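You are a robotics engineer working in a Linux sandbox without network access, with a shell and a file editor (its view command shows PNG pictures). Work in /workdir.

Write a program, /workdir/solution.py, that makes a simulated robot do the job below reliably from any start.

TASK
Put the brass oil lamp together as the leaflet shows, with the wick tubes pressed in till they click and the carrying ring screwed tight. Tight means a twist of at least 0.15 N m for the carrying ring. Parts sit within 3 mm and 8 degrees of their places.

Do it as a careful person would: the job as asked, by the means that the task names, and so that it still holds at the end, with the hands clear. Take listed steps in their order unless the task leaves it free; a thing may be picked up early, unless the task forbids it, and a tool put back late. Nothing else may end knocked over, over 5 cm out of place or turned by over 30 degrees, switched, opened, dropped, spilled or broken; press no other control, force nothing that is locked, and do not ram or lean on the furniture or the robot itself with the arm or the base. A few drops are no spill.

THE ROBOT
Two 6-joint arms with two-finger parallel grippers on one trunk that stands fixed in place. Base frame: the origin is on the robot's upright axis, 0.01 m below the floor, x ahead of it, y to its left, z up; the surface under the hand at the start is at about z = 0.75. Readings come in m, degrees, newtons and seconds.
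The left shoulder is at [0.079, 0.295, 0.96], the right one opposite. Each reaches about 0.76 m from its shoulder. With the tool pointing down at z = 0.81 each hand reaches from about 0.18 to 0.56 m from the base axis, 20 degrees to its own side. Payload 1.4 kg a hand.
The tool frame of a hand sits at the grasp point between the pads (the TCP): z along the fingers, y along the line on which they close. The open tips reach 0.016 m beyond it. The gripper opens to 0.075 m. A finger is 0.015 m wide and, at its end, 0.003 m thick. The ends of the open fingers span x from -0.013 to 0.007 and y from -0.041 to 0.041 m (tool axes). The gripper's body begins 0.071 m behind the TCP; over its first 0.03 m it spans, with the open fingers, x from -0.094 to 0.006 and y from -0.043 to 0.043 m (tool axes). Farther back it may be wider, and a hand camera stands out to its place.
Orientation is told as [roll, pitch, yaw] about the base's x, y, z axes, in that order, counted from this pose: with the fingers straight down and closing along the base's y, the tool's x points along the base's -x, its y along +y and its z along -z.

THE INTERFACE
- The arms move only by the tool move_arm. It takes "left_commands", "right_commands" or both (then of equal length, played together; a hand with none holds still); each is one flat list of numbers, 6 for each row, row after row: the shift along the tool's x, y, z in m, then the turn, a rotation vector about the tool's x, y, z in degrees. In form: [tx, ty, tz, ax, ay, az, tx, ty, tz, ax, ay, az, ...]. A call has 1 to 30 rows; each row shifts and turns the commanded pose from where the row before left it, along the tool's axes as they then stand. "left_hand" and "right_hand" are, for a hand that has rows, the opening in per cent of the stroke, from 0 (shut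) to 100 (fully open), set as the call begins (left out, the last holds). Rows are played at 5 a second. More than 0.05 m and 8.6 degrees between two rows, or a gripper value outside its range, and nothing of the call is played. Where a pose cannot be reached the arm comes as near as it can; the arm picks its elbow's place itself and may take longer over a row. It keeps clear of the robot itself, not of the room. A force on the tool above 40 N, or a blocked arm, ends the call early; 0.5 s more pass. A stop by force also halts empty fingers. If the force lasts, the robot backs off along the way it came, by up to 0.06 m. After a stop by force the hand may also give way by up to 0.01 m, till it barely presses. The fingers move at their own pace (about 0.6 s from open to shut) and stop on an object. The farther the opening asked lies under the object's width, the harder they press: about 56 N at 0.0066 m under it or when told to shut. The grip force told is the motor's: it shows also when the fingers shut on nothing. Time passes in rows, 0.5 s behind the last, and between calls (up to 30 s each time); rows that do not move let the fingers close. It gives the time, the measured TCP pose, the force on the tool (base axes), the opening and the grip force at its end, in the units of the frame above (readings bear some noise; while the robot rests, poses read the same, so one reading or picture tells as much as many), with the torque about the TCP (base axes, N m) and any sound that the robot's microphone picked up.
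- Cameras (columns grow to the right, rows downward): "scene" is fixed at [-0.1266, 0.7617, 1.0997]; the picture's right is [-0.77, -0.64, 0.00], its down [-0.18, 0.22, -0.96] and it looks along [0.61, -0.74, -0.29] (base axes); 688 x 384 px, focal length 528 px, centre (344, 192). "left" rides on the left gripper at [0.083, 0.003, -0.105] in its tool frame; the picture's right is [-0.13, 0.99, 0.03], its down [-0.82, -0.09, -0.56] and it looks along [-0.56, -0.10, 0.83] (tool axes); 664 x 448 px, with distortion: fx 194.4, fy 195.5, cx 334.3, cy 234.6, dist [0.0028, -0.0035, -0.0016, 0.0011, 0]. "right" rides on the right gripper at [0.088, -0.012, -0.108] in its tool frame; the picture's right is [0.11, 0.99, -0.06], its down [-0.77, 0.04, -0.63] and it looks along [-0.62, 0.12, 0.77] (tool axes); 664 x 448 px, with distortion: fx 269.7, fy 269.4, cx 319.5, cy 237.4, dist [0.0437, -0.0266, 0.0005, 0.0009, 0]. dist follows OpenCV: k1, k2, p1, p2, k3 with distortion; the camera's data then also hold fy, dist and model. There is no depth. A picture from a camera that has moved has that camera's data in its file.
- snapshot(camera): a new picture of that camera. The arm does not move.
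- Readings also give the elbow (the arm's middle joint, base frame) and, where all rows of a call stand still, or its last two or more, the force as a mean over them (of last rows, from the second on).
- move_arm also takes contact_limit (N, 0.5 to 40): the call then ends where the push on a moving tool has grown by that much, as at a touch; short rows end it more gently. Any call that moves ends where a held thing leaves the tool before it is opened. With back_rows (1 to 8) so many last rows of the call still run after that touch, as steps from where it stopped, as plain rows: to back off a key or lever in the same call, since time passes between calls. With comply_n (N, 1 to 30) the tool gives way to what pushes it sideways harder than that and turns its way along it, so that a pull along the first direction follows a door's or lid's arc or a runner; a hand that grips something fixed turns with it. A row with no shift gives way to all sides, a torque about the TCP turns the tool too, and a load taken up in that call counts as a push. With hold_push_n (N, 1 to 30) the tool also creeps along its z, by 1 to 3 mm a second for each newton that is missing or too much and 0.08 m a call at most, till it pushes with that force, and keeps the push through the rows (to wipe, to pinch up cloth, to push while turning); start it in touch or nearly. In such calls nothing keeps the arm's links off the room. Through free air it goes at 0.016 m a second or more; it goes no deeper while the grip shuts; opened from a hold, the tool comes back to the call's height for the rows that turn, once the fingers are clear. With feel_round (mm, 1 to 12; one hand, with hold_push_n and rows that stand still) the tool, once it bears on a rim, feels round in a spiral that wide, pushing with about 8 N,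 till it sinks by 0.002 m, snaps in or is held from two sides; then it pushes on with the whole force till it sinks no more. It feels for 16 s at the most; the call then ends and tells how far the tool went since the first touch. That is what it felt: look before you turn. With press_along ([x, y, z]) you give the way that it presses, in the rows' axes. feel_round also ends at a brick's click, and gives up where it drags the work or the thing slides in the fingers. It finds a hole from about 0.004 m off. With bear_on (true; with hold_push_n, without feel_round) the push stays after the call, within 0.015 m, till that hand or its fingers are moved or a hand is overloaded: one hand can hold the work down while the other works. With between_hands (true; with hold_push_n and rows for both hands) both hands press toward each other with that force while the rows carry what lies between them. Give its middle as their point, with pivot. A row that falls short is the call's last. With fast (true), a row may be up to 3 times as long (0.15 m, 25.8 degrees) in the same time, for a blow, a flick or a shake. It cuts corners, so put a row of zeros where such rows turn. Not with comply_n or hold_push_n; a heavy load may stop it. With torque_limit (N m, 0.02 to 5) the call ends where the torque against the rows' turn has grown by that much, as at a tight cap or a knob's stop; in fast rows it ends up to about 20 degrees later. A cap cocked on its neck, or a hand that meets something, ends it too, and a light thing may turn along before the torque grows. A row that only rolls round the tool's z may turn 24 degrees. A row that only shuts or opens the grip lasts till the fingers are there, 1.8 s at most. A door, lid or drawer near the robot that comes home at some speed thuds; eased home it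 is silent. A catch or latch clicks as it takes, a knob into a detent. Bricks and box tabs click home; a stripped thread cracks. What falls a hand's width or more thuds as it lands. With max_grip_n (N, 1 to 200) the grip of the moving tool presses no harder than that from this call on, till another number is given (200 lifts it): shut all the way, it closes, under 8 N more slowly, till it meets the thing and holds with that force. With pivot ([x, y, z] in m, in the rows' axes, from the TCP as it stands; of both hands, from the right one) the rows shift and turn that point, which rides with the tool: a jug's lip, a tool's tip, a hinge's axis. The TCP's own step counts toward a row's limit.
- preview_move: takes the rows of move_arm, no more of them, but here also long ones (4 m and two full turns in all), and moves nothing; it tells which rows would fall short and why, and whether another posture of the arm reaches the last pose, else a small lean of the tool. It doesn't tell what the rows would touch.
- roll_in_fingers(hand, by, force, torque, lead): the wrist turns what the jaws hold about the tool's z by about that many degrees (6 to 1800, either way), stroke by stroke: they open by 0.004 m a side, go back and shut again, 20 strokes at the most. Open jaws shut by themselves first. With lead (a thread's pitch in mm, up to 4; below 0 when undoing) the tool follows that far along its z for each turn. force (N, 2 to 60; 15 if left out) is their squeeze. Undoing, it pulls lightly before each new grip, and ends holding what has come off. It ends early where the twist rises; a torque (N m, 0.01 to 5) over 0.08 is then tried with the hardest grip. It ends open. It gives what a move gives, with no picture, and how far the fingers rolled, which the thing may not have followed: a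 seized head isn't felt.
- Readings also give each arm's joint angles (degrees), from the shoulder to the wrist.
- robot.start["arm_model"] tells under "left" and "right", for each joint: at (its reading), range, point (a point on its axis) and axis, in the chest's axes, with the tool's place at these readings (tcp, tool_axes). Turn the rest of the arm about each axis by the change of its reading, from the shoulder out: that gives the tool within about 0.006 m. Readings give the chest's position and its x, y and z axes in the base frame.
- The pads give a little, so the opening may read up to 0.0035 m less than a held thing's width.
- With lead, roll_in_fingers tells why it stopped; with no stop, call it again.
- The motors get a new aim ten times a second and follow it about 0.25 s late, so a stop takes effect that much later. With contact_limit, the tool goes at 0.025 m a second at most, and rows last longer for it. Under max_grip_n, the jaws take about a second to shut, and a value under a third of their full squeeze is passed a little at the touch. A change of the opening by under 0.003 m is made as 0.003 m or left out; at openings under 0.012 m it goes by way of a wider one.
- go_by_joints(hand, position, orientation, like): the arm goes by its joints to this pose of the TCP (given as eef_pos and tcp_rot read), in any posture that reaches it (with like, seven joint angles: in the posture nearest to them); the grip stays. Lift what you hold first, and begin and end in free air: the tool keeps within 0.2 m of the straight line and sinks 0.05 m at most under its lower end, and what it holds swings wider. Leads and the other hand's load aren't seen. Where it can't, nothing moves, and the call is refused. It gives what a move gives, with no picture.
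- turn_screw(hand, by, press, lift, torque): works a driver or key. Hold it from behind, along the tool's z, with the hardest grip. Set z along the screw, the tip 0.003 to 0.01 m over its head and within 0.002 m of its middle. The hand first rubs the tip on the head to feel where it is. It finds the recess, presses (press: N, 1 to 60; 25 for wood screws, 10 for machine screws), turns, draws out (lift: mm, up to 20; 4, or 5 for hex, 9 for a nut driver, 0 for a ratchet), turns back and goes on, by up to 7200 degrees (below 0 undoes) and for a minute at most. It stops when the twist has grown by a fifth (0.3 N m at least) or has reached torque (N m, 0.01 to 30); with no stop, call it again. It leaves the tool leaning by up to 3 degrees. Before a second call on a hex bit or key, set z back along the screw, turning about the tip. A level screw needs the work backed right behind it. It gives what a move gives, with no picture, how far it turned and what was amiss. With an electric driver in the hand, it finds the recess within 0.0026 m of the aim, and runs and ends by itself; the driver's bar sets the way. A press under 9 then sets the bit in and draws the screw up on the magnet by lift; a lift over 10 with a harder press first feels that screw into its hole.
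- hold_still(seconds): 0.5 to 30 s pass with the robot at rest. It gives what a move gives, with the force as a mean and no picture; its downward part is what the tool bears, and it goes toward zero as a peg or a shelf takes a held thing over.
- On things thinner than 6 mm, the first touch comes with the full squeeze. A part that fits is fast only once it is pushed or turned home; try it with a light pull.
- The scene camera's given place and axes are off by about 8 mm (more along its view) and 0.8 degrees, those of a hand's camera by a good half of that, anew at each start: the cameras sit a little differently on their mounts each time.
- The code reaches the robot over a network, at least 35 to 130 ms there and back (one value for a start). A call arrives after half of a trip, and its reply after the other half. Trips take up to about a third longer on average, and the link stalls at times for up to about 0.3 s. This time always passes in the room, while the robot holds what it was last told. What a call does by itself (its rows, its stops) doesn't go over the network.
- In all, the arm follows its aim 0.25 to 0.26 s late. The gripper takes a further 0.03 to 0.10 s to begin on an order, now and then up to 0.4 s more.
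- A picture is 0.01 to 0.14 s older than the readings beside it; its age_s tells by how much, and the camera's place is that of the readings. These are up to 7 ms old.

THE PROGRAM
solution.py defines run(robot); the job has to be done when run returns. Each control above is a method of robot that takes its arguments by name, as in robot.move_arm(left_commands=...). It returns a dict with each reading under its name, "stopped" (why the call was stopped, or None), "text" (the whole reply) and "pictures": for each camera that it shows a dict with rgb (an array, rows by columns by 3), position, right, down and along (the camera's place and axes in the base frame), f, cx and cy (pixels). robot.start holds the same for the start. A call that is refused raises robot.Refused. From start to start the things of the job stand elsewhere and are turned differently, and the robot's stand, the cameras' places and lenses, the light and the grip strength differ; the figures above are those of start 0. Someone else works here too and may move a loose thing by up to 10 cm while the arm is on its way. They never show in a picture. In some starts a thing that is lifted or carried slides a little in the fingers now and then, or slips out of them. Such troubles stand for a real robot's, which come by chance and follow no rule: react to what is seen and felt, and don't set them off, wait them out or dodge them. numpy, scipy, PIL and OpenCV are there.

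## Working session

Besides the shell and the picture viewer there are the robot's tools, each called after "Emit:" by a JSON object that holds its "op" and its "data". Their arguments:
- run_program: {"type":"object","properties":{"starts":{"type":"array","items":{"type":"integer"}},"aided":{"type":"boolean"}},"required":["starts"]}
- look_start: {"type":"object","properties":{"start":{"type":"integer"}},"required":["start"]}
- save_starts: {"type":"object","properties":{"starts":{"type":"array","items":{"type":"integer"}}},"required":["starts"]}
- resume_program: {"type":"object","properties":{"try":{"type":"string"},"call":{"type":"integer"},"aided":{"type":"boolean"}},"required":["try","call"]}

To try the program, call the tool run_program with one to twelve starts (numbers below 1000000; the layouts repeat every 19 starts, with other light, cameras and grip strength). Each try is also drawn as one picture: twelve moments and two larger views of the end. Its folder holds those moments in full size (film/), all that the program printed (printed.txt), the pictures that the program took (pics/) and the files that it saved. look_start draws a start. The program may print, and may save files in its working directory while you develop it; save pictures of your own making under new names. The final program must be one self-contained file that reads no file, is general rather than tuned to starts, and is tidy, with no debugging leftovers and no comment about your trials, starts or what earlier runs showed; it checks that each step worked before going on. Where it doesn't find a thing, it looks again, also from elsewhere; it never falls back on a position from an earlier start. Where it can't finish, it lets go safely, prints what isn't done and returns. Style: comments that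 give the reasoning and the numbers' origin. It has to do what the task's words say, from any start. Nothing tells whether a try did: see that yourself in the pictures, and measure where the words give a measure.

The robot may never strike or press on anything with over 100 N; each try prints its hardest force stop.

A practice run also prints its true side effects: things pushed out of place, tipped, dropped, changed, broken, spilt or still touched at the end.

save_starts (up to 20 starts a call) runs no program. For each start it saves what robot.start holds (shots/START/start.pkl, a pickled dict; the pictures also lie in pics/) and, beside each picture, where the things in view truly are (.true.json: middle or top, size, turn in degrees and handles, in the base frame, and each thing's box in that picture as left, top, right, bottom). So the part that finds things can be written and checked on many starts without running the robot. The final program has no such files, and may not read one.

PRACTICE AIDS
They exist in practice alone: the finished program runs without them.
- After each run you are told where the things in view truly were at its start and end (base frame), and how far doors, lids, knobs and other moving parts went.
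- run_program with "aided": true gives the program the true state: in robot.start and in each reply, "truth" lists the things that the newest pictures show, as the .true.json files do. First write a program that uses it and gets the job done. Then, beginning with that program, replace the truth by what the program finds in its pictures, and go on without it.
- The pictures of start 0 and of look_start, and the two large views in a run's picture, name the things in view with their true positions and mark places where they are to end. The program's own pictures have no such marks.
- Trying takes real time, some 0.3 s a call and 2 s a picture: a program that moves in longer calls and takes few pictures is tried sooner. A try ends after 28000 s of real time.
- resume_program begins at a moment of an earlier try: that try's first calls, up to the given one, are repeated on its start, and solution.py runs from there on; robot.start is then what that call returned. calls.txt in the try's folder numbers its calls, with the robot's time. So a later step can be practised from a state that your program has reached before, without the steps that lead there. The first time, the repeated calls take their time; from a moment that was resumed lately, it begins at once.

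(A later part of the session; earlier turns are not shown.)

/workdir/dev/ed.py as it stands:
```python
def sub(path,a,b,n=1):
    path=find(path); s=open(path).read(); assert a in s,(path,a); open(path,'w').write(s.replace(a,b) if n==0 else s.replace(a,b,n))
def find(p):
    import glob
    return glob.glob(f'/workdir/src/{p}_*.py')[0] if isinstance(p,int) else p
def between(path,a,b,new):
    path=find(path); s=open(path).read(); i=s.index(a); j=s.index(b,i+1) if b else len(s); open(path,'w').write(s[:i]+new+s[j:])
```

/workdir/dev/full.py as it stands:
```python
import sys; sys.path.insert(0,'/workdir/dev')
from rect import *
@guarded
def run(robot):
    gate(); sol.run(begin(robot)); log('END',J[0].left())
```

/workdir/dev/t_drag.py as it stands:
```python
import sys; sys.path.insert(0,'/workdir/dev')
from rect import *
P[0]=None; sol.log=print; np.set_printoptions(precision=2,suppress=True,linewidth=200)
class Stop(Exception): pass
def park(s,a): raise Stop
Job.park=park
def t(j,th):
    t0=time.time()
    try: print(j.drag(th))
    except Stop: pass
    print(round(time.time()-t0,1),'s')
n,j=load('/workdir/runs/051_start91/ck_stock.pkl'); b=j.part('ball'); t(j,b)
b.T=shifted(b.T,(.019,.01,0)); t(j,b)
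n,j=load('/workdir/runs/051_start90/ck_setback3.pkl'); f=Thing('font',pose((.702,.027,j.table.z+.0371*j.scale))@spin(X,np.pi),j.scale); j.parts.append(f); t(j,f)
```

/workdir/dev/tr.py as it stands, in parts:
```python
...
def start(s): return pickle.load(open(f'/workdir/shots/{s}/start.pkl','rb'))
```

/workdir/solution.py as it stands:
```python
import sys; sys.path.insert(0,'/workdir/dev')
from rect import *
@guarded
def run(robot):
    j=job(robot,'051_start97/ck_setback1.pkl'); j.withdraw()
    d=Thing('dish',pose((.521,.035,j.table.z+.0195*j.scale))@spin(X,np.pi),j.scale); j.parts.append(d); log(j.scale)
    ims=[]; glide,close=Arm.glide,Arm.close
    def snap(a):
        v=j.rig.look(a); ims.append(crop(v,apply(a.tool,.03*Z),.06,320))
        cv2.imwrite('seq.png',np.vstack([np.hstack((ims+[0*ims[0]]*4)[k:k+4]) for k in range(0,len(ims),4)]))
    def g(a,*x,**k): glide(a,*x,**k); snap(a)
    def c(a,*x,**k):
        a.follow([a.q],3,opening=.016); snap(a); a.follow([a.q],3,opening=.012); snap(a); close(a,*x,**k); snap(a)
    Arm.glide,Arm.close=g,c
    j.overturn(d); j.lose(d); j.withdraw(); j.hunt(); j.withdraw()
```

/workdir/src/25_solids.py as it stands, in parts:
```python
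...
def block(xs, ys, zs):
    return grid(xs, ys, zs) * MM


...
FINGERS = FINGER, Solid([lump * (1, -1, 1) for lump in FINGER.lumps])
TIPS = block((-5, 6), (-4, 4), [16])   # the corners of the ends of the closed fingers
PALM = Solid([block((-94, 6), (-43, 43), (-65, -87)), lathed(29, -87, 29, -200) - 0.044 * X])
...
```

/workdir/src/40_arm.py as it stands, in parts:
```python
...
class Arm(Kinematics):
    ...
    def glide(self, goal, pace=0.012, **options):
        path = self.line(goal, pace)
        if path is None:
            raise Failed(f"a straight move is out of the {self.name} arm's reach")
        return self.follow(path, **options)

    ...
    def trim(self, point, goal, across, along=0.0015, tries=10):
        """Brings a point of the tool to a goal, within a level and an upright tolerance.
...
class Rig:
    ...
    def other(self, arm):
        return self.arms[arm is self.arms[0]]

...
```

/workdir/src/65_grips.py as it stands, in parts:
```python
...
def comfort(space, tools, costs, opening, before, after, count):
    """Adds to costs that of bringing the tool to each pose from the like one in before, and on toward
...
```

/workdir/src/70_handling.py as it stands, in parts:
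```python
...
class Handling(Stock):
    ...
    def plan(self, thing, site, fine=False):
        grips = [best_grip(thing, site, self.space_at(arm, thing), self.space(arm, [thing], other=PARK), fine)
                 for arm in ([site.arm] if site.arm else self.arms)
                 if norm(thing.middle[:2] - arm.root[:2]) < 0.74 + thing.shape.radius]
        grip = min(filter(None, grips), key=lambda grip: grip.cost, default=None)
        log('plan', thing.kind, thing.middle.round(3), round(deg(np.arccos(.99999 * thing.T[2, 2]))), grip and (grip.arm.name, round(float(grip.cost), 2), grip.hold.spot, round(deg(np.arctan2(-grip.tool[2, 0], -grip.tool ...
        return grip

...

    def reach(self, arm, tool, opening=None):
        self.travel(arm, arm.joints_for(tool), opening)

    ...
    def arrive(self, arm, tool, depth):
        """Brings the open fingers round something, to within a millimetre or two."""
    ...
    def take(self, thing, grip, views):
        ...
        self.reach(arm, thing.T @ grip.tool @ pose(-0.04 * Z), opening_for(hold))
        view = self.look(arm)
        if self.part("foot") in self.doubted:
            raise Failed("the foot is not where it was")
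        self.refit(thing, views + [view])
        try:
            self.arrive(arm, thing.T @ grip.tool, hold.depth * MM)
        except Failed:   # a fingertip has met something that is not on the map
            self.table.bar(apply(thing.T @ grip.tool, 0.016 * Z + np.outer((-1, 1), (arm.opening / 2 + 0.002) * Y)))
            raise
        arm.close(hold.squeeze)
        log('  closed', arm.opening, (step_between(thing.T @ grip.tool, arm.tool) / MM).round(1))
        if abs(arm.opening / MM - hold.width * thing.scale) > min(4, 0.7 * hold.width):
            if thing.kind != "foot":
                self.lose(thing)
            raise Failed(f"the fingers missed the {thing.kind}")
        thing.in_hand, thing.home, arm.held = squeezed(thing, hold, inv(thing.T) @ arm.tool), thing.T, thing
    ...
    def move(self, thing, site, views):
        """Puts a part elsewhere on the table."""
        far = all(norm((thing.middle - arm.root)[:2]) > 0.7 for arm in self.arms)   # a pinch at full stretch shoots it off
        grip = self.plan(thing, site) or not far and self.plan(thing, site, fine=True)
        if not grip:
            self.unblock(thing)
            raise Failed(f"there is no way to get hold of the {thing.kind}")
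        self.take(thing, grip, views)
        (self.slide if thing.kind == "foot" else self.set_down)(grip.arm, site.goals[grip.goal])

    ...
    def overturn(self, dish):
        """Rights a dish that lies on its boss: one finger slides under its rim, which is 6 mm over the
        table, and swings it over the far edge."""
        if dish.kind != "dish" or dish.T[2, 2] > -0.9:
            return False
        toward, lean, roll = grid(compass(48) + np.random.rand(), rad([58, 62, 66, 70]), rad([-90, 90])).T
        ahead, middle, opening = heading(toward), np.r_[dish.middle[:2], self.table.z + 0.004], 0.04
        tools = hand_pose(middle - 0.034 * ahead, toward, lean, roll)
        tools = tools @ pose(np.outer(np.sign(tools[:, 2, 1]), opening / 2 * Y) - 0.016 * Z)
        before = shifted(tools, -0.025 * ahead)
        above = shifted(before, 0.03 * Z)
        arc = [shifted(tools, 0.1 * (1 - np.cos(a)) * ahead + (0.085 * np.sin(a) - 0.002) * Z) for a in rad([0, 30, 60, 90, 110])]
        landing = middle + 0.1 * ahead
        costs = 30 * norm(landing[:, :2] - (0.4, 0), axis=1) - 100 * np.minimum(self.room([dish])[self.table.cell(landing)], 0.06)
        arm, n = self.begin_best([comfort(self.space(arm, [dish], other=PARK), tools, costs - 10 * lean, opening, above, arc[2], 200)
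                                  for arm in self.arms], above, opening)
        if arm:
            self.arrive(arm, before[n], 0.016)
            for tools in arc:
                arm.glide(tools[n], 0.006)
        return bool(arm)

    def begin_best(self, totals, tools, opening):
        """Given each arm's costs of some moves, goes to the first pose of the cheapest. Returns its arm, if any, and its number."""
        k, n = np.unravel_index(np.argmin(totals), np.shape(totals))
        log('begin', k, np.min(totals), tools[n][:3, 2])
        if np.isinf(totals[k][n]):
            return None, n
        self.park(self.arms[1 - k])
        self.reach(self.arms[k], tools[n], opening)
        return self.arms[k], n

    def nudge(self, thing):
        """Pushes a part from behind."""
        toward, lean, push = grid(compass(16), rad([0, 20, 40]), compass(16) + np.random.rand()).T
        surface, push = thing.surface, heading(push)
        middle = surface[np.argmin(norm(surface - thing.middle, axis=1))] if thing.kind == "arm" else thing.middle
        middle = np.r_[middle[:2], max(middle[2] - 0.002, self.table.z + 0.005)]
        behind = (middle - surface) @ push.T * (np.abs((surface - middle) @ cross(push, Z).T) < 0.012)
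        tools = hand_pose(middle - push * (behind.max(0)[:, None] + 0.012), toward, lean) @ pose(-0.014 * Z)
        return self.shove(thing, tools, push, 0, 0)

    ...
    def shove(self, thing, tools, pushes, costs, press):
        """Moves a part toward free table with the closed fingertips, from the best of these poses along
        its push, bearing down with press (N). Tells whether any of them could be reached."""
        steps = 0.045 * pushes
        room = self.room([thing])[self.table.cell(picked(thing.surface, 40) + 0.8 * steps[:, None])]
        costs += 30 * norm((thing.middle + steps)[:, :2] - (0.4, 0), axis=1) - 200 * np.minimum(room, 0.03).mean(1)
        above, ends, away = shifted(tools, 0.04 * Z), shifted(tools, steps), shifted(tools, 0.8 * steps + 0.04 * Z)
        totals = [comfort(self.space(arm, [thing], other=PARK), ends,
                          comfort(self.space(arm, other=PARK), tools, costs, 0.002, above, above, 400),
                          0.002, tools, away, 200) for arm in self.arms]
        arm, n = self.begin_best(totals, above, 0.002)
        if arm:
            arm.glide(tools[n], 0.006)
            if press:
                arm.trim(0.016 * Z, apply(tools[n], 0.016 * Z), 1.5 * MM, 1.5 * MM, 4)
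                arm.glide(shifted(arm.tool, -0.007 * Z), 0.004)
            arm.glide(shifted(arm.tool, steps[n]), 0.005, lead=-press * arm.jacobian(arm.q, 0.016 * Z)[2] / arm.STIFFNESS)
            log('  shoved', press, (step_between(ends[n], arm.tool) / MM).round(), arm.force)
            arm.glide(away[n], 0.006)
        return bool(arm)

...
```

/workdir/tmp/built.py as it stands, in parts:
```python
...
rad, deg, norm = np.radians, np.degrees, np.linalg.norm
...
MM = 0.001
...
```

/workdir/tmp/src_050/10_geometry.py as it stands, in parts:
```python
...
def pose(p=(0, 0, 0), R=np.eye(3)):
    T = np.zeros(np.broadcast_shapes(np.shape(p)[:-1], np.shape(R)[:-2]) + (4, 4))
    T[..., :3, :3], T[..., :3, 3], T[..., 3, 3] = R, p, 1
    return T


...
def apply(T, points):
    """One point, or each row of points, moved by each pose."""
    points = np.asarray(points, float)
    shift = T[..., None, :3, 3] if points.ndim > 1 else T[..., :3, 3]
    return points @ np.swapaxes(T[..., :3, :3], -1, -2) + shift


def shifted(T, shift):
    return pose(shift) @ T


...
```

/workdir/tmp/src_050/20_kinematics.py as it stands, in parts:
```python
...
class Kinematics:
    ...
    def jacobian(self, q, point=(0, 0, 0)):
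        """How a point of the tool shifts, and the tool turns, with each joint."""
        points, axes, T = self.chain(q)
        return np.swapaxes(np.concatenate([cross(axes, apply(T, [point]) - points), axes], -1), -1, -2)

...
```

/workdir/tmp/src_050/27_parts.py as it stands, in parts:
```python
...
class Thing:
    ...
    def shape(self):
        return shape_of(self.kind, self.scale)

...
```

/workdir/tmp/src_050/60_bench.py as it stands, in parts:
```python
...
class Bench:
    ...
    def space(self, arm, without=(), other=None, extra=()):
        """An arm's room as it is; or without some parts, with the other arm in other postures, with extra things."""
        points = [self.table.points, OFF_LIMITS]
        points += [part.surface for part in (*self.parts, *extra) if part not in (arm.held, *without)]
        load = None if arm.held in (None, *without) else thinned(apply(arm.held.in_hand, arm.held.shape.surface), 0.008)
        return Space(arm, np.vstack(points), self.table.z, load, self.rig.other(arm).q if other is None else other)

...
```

View /workdir/runs/055_start97/seq.png

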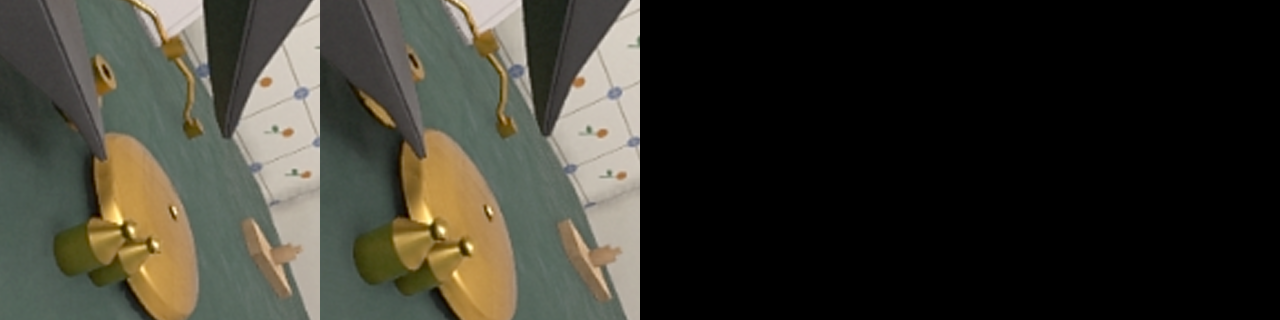

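```bash
cd /workdir; grep -v "densest\|seated" runs/055_start97/log.txt | cut -c1-170 | head -20
```

```text
357 619s 0.946
357 619s begin 0 -11.628831935040106 [ 0.3188 -0.8561 -0.4067]
364 629s CRASH Failed('the fingers do not get to their place') ['harness.py:70', 'solution.py:15', '70_handling.py:301', '70_handling.py:71']
364 629s checkpoint crash rss 188 108 cpu 1 18:39
```

```bash
cd /workdir/dev; PYTHONPATH=. python - <<'E'
from ed import *
sub(70,'''        above = shifted(before, 0.03 * Z)
        arc''','''        arc''')
between(70,'        arm, n = self.begin_best([comfort','        if arm:\n            self.arrive(arm, before','''        arm, n = self.begin_stroke(dish, costs - 10 * lean, opening, before, tools, arc[2])
''')
between(70,'    def begin_best','    def nudge','''    def begin_stroke(self, thing, costs, opening, starts, ends, beyond):
        """Picks the cheapest of some strokes at a part for which a hand has room, and brings that hand
        over its start. Returns the arm (None if there is no room) and the stroke's number."""
        above = shifted(starts, 0.04 * Z)
        totals = [comfort(self.space(arm, [thing], other=PARK), ends,
                          comfort(self.space(arm, other=PARK), starts, costs, opening, above, above, 400),
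                          opening, starts, beyond, 200) for arm in self.arms]
        k, n = np.unravel_index(np.argmin(totals), np.shape(totals))
        log('stroke', k, np.min(totals), starts[n][:3, 2])
        if np.isinf(totals[k][n]):
            return None, n
        self.park(self.arms[1 - k])
        self.reach(self.arms[k], above[n], opening)
        return self.arms[k], n

''')
between(70,'        above, ends, away = shifted','        if arm:\n            arm.glide(tools[n], 0.006)\n            if press','''        ends, away = shifted(tools, steps), shifted(tools, 0.8 * steps + 0.04 * Z)
        arm, n = self.begin_stroke(thing, costs, 0.002, tools, ends, away)
''')
E
python t_drag.py
```

```text
stroke 1 6.921439648567689 [ 0.85  0.18 -0.5 ]
1.5 s
stroke 1 7.367604378934851 [ 0.85  0.18 -0.5 ]
1.8 s
stroke 0 4.225738180120651 [ 0.8  -0.34 -0.5 ]
2.2 s
```

Emit:
{"op": "resume_program", "data": {"try": "051_start97", "call": 355}}

```text
start 97: the program ran to its end; ended at 703 s after 58 calls; force stops 0; side effects: none; picture: runs/056_start97/film.png
truly, at the start (base frame, m): lamp foot middle [0.612, 0.007, 0.829], turned -92.0 degrees; brass baluster middle [0.664, 0.429, 0.753], turned -7.0 degrees; drip dish middle [0.698, 0.244, 0.74], turned -26.0 degrees; ribbed ball middle [0.394, 0.339, 0.741], turned 165.0 degrees; four-spout oil font middle [0.483, -0.184, 0.749], turned 36.0 degrees; font lid middle [0.553, 0.103, 0.741], turned 72.0 degrees; snuffer cap middle [0.473, 0.085, 0.744], turned -15.0 degrees; snuffer cap middle [0.488, 0.043, 0.744], turned -164.0 degrees; snuffer cap middle [0.544, 0.194, 0.744], turned 123.0 degrees; snuffer cap middle [0.65, 0.346, 0.744], turned -86.0 degrees; shade arm middle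 [0.713, 0.031, 0.751], turned -84.0 degrees; brass shield middle [0.559, -0.351, 0.772], turned 175.0 degrees; brass shield middle [0.616, -0.356, 0.772], turned -100.0 degrees; wick tube middle [0.594, 0.216, 0.739], turned -99.0 degrees; wick tube middle [0.586, 0.272, 0.739], turned 179.0 degrees; wick tube middle [0.478, 0.16, 0.739], turned -99.0 degrees
truly, at the end (base frame, m): lamp foot middle [0.45, -0.249, 0.829], turned -103.0 degrees; brass baluster middle [0.45, -0.249, 0.779], turned -39.0 degrees; drip dish middle [0.631, 0.065, 0.74], turned -144.0 degrees; ribbed ball middle [0.394, 0.339, 0.741], turned 165.0 degrees; four-spout oil font middle [0.477, -0.475, 0.749], turned 0.0 degrees; font lid middle [0.553, 0.103, 0.741], turned 72.0 degrees; snuffer cap middle [0.473, 0.085, 0.744], turned -15.0 degrees; snuffer cap middle [0.48, 0.068, 0.744], turned -159.0 degrees; snuffer cap middle [0.544, 0.194, 0.744], turned 123.0 degrees; snuffer cap middle [0.65, 0.346, 0.744], turned -86.0 degrees; shade arm middle [0.713, 0.031, 0.751], turned -84.0 degrees; brass shield middle [0.559, -0.351, 0.772], turned 175.0 degrees; brass shield middle [0.616, -0.356, 0.772], turned -100.0 degrees; wick tube middle [0.594, 0.216, 0.739], turned -99.0 degrees; wick tube middle [0.586, 0.272, 0.739], turned 179.0 degrees; wick tube middle [0.478, 0.16, 0.739], turned -99.0 degrees
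```

View /workdir/runs/056_start97/seq.png

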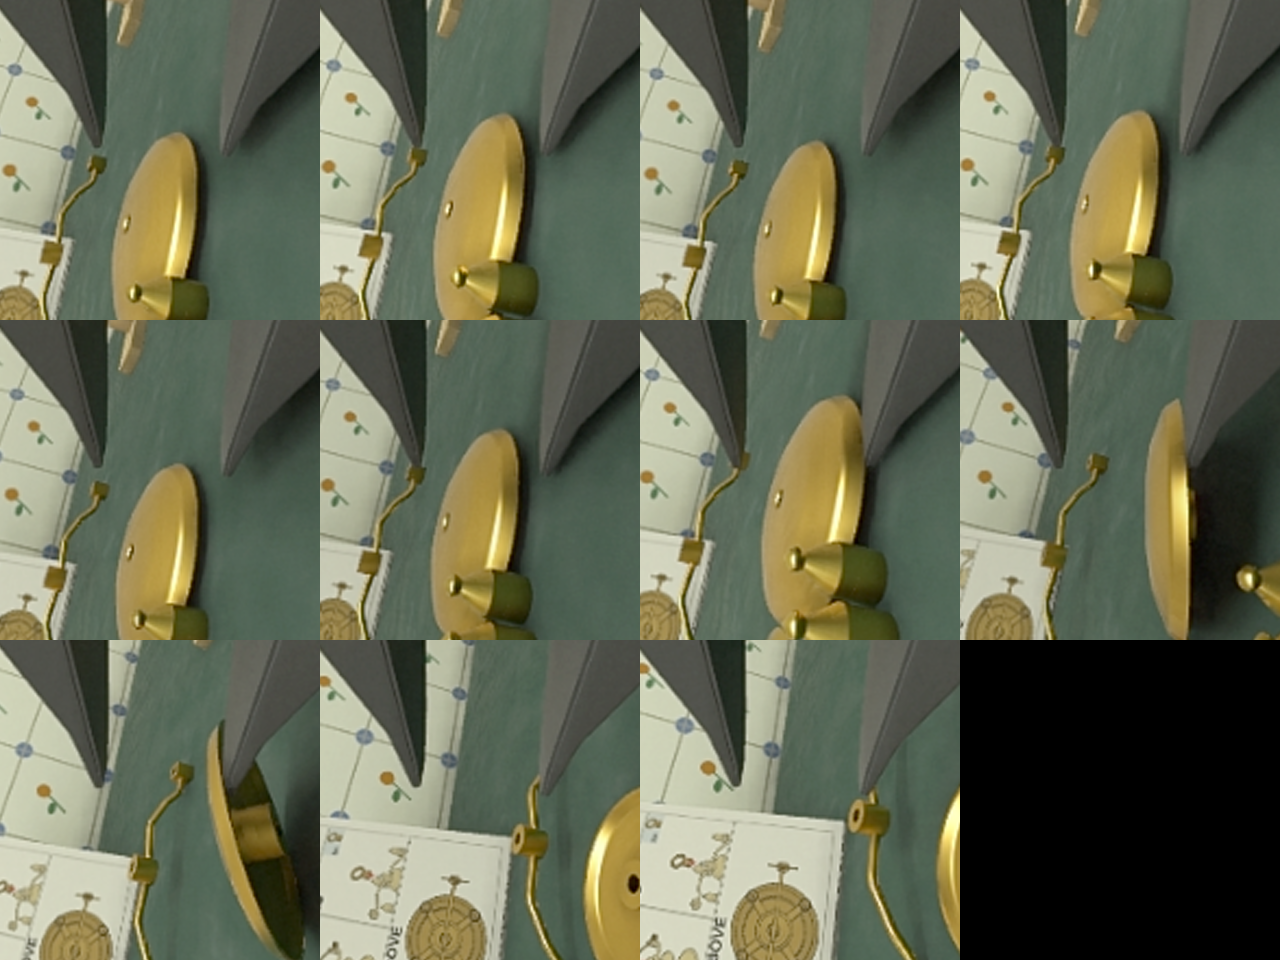

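```bash
cd /workdir; grep -v "densest\|seated" runs/056_start97/log.txt | cut -c1-170 | head -20
```

```text
357 619s 0.946
357 619s stroke 1 -9.53365273893274 [ 0.9213  0.1852 -0.342 ]
368 636s   arrived [-2.  -1.4  0.6] [ -0.8  40.7 -13.4]
376 644s   arrived [-0.7 -1.3  2.6] [ -0.8  40.7 -13.4]
384 652s   arrived [-2.4 -0.2  0.5] [ -0.8  40.7 -13.4]
396 672s hunt ['dish'] [0.521 0.035]
399 677s doubted cap [0.4875 0.0417 0.7417]
402 682s doubted cap [0.4875 0.0417 0.7417]
405 685s doubted cap [0.4875 0.0417 0.7417]
408 691s doubted cap [0.4875 0.0417 0.7417]
411 695s doubted cap [0.4875 0.0417 0.7417]
411 695s     guesses [0.628 0.059 0.746] d0 0.79 d0~ 0.73 d0~ 0.72 d179~ 0.55 d179~ 0.55 d173 0.46 d173 0.42 d12~ -0.05
411 695s found dish [0.629 0.064 0.74 ] 0.79 z 0.8
```

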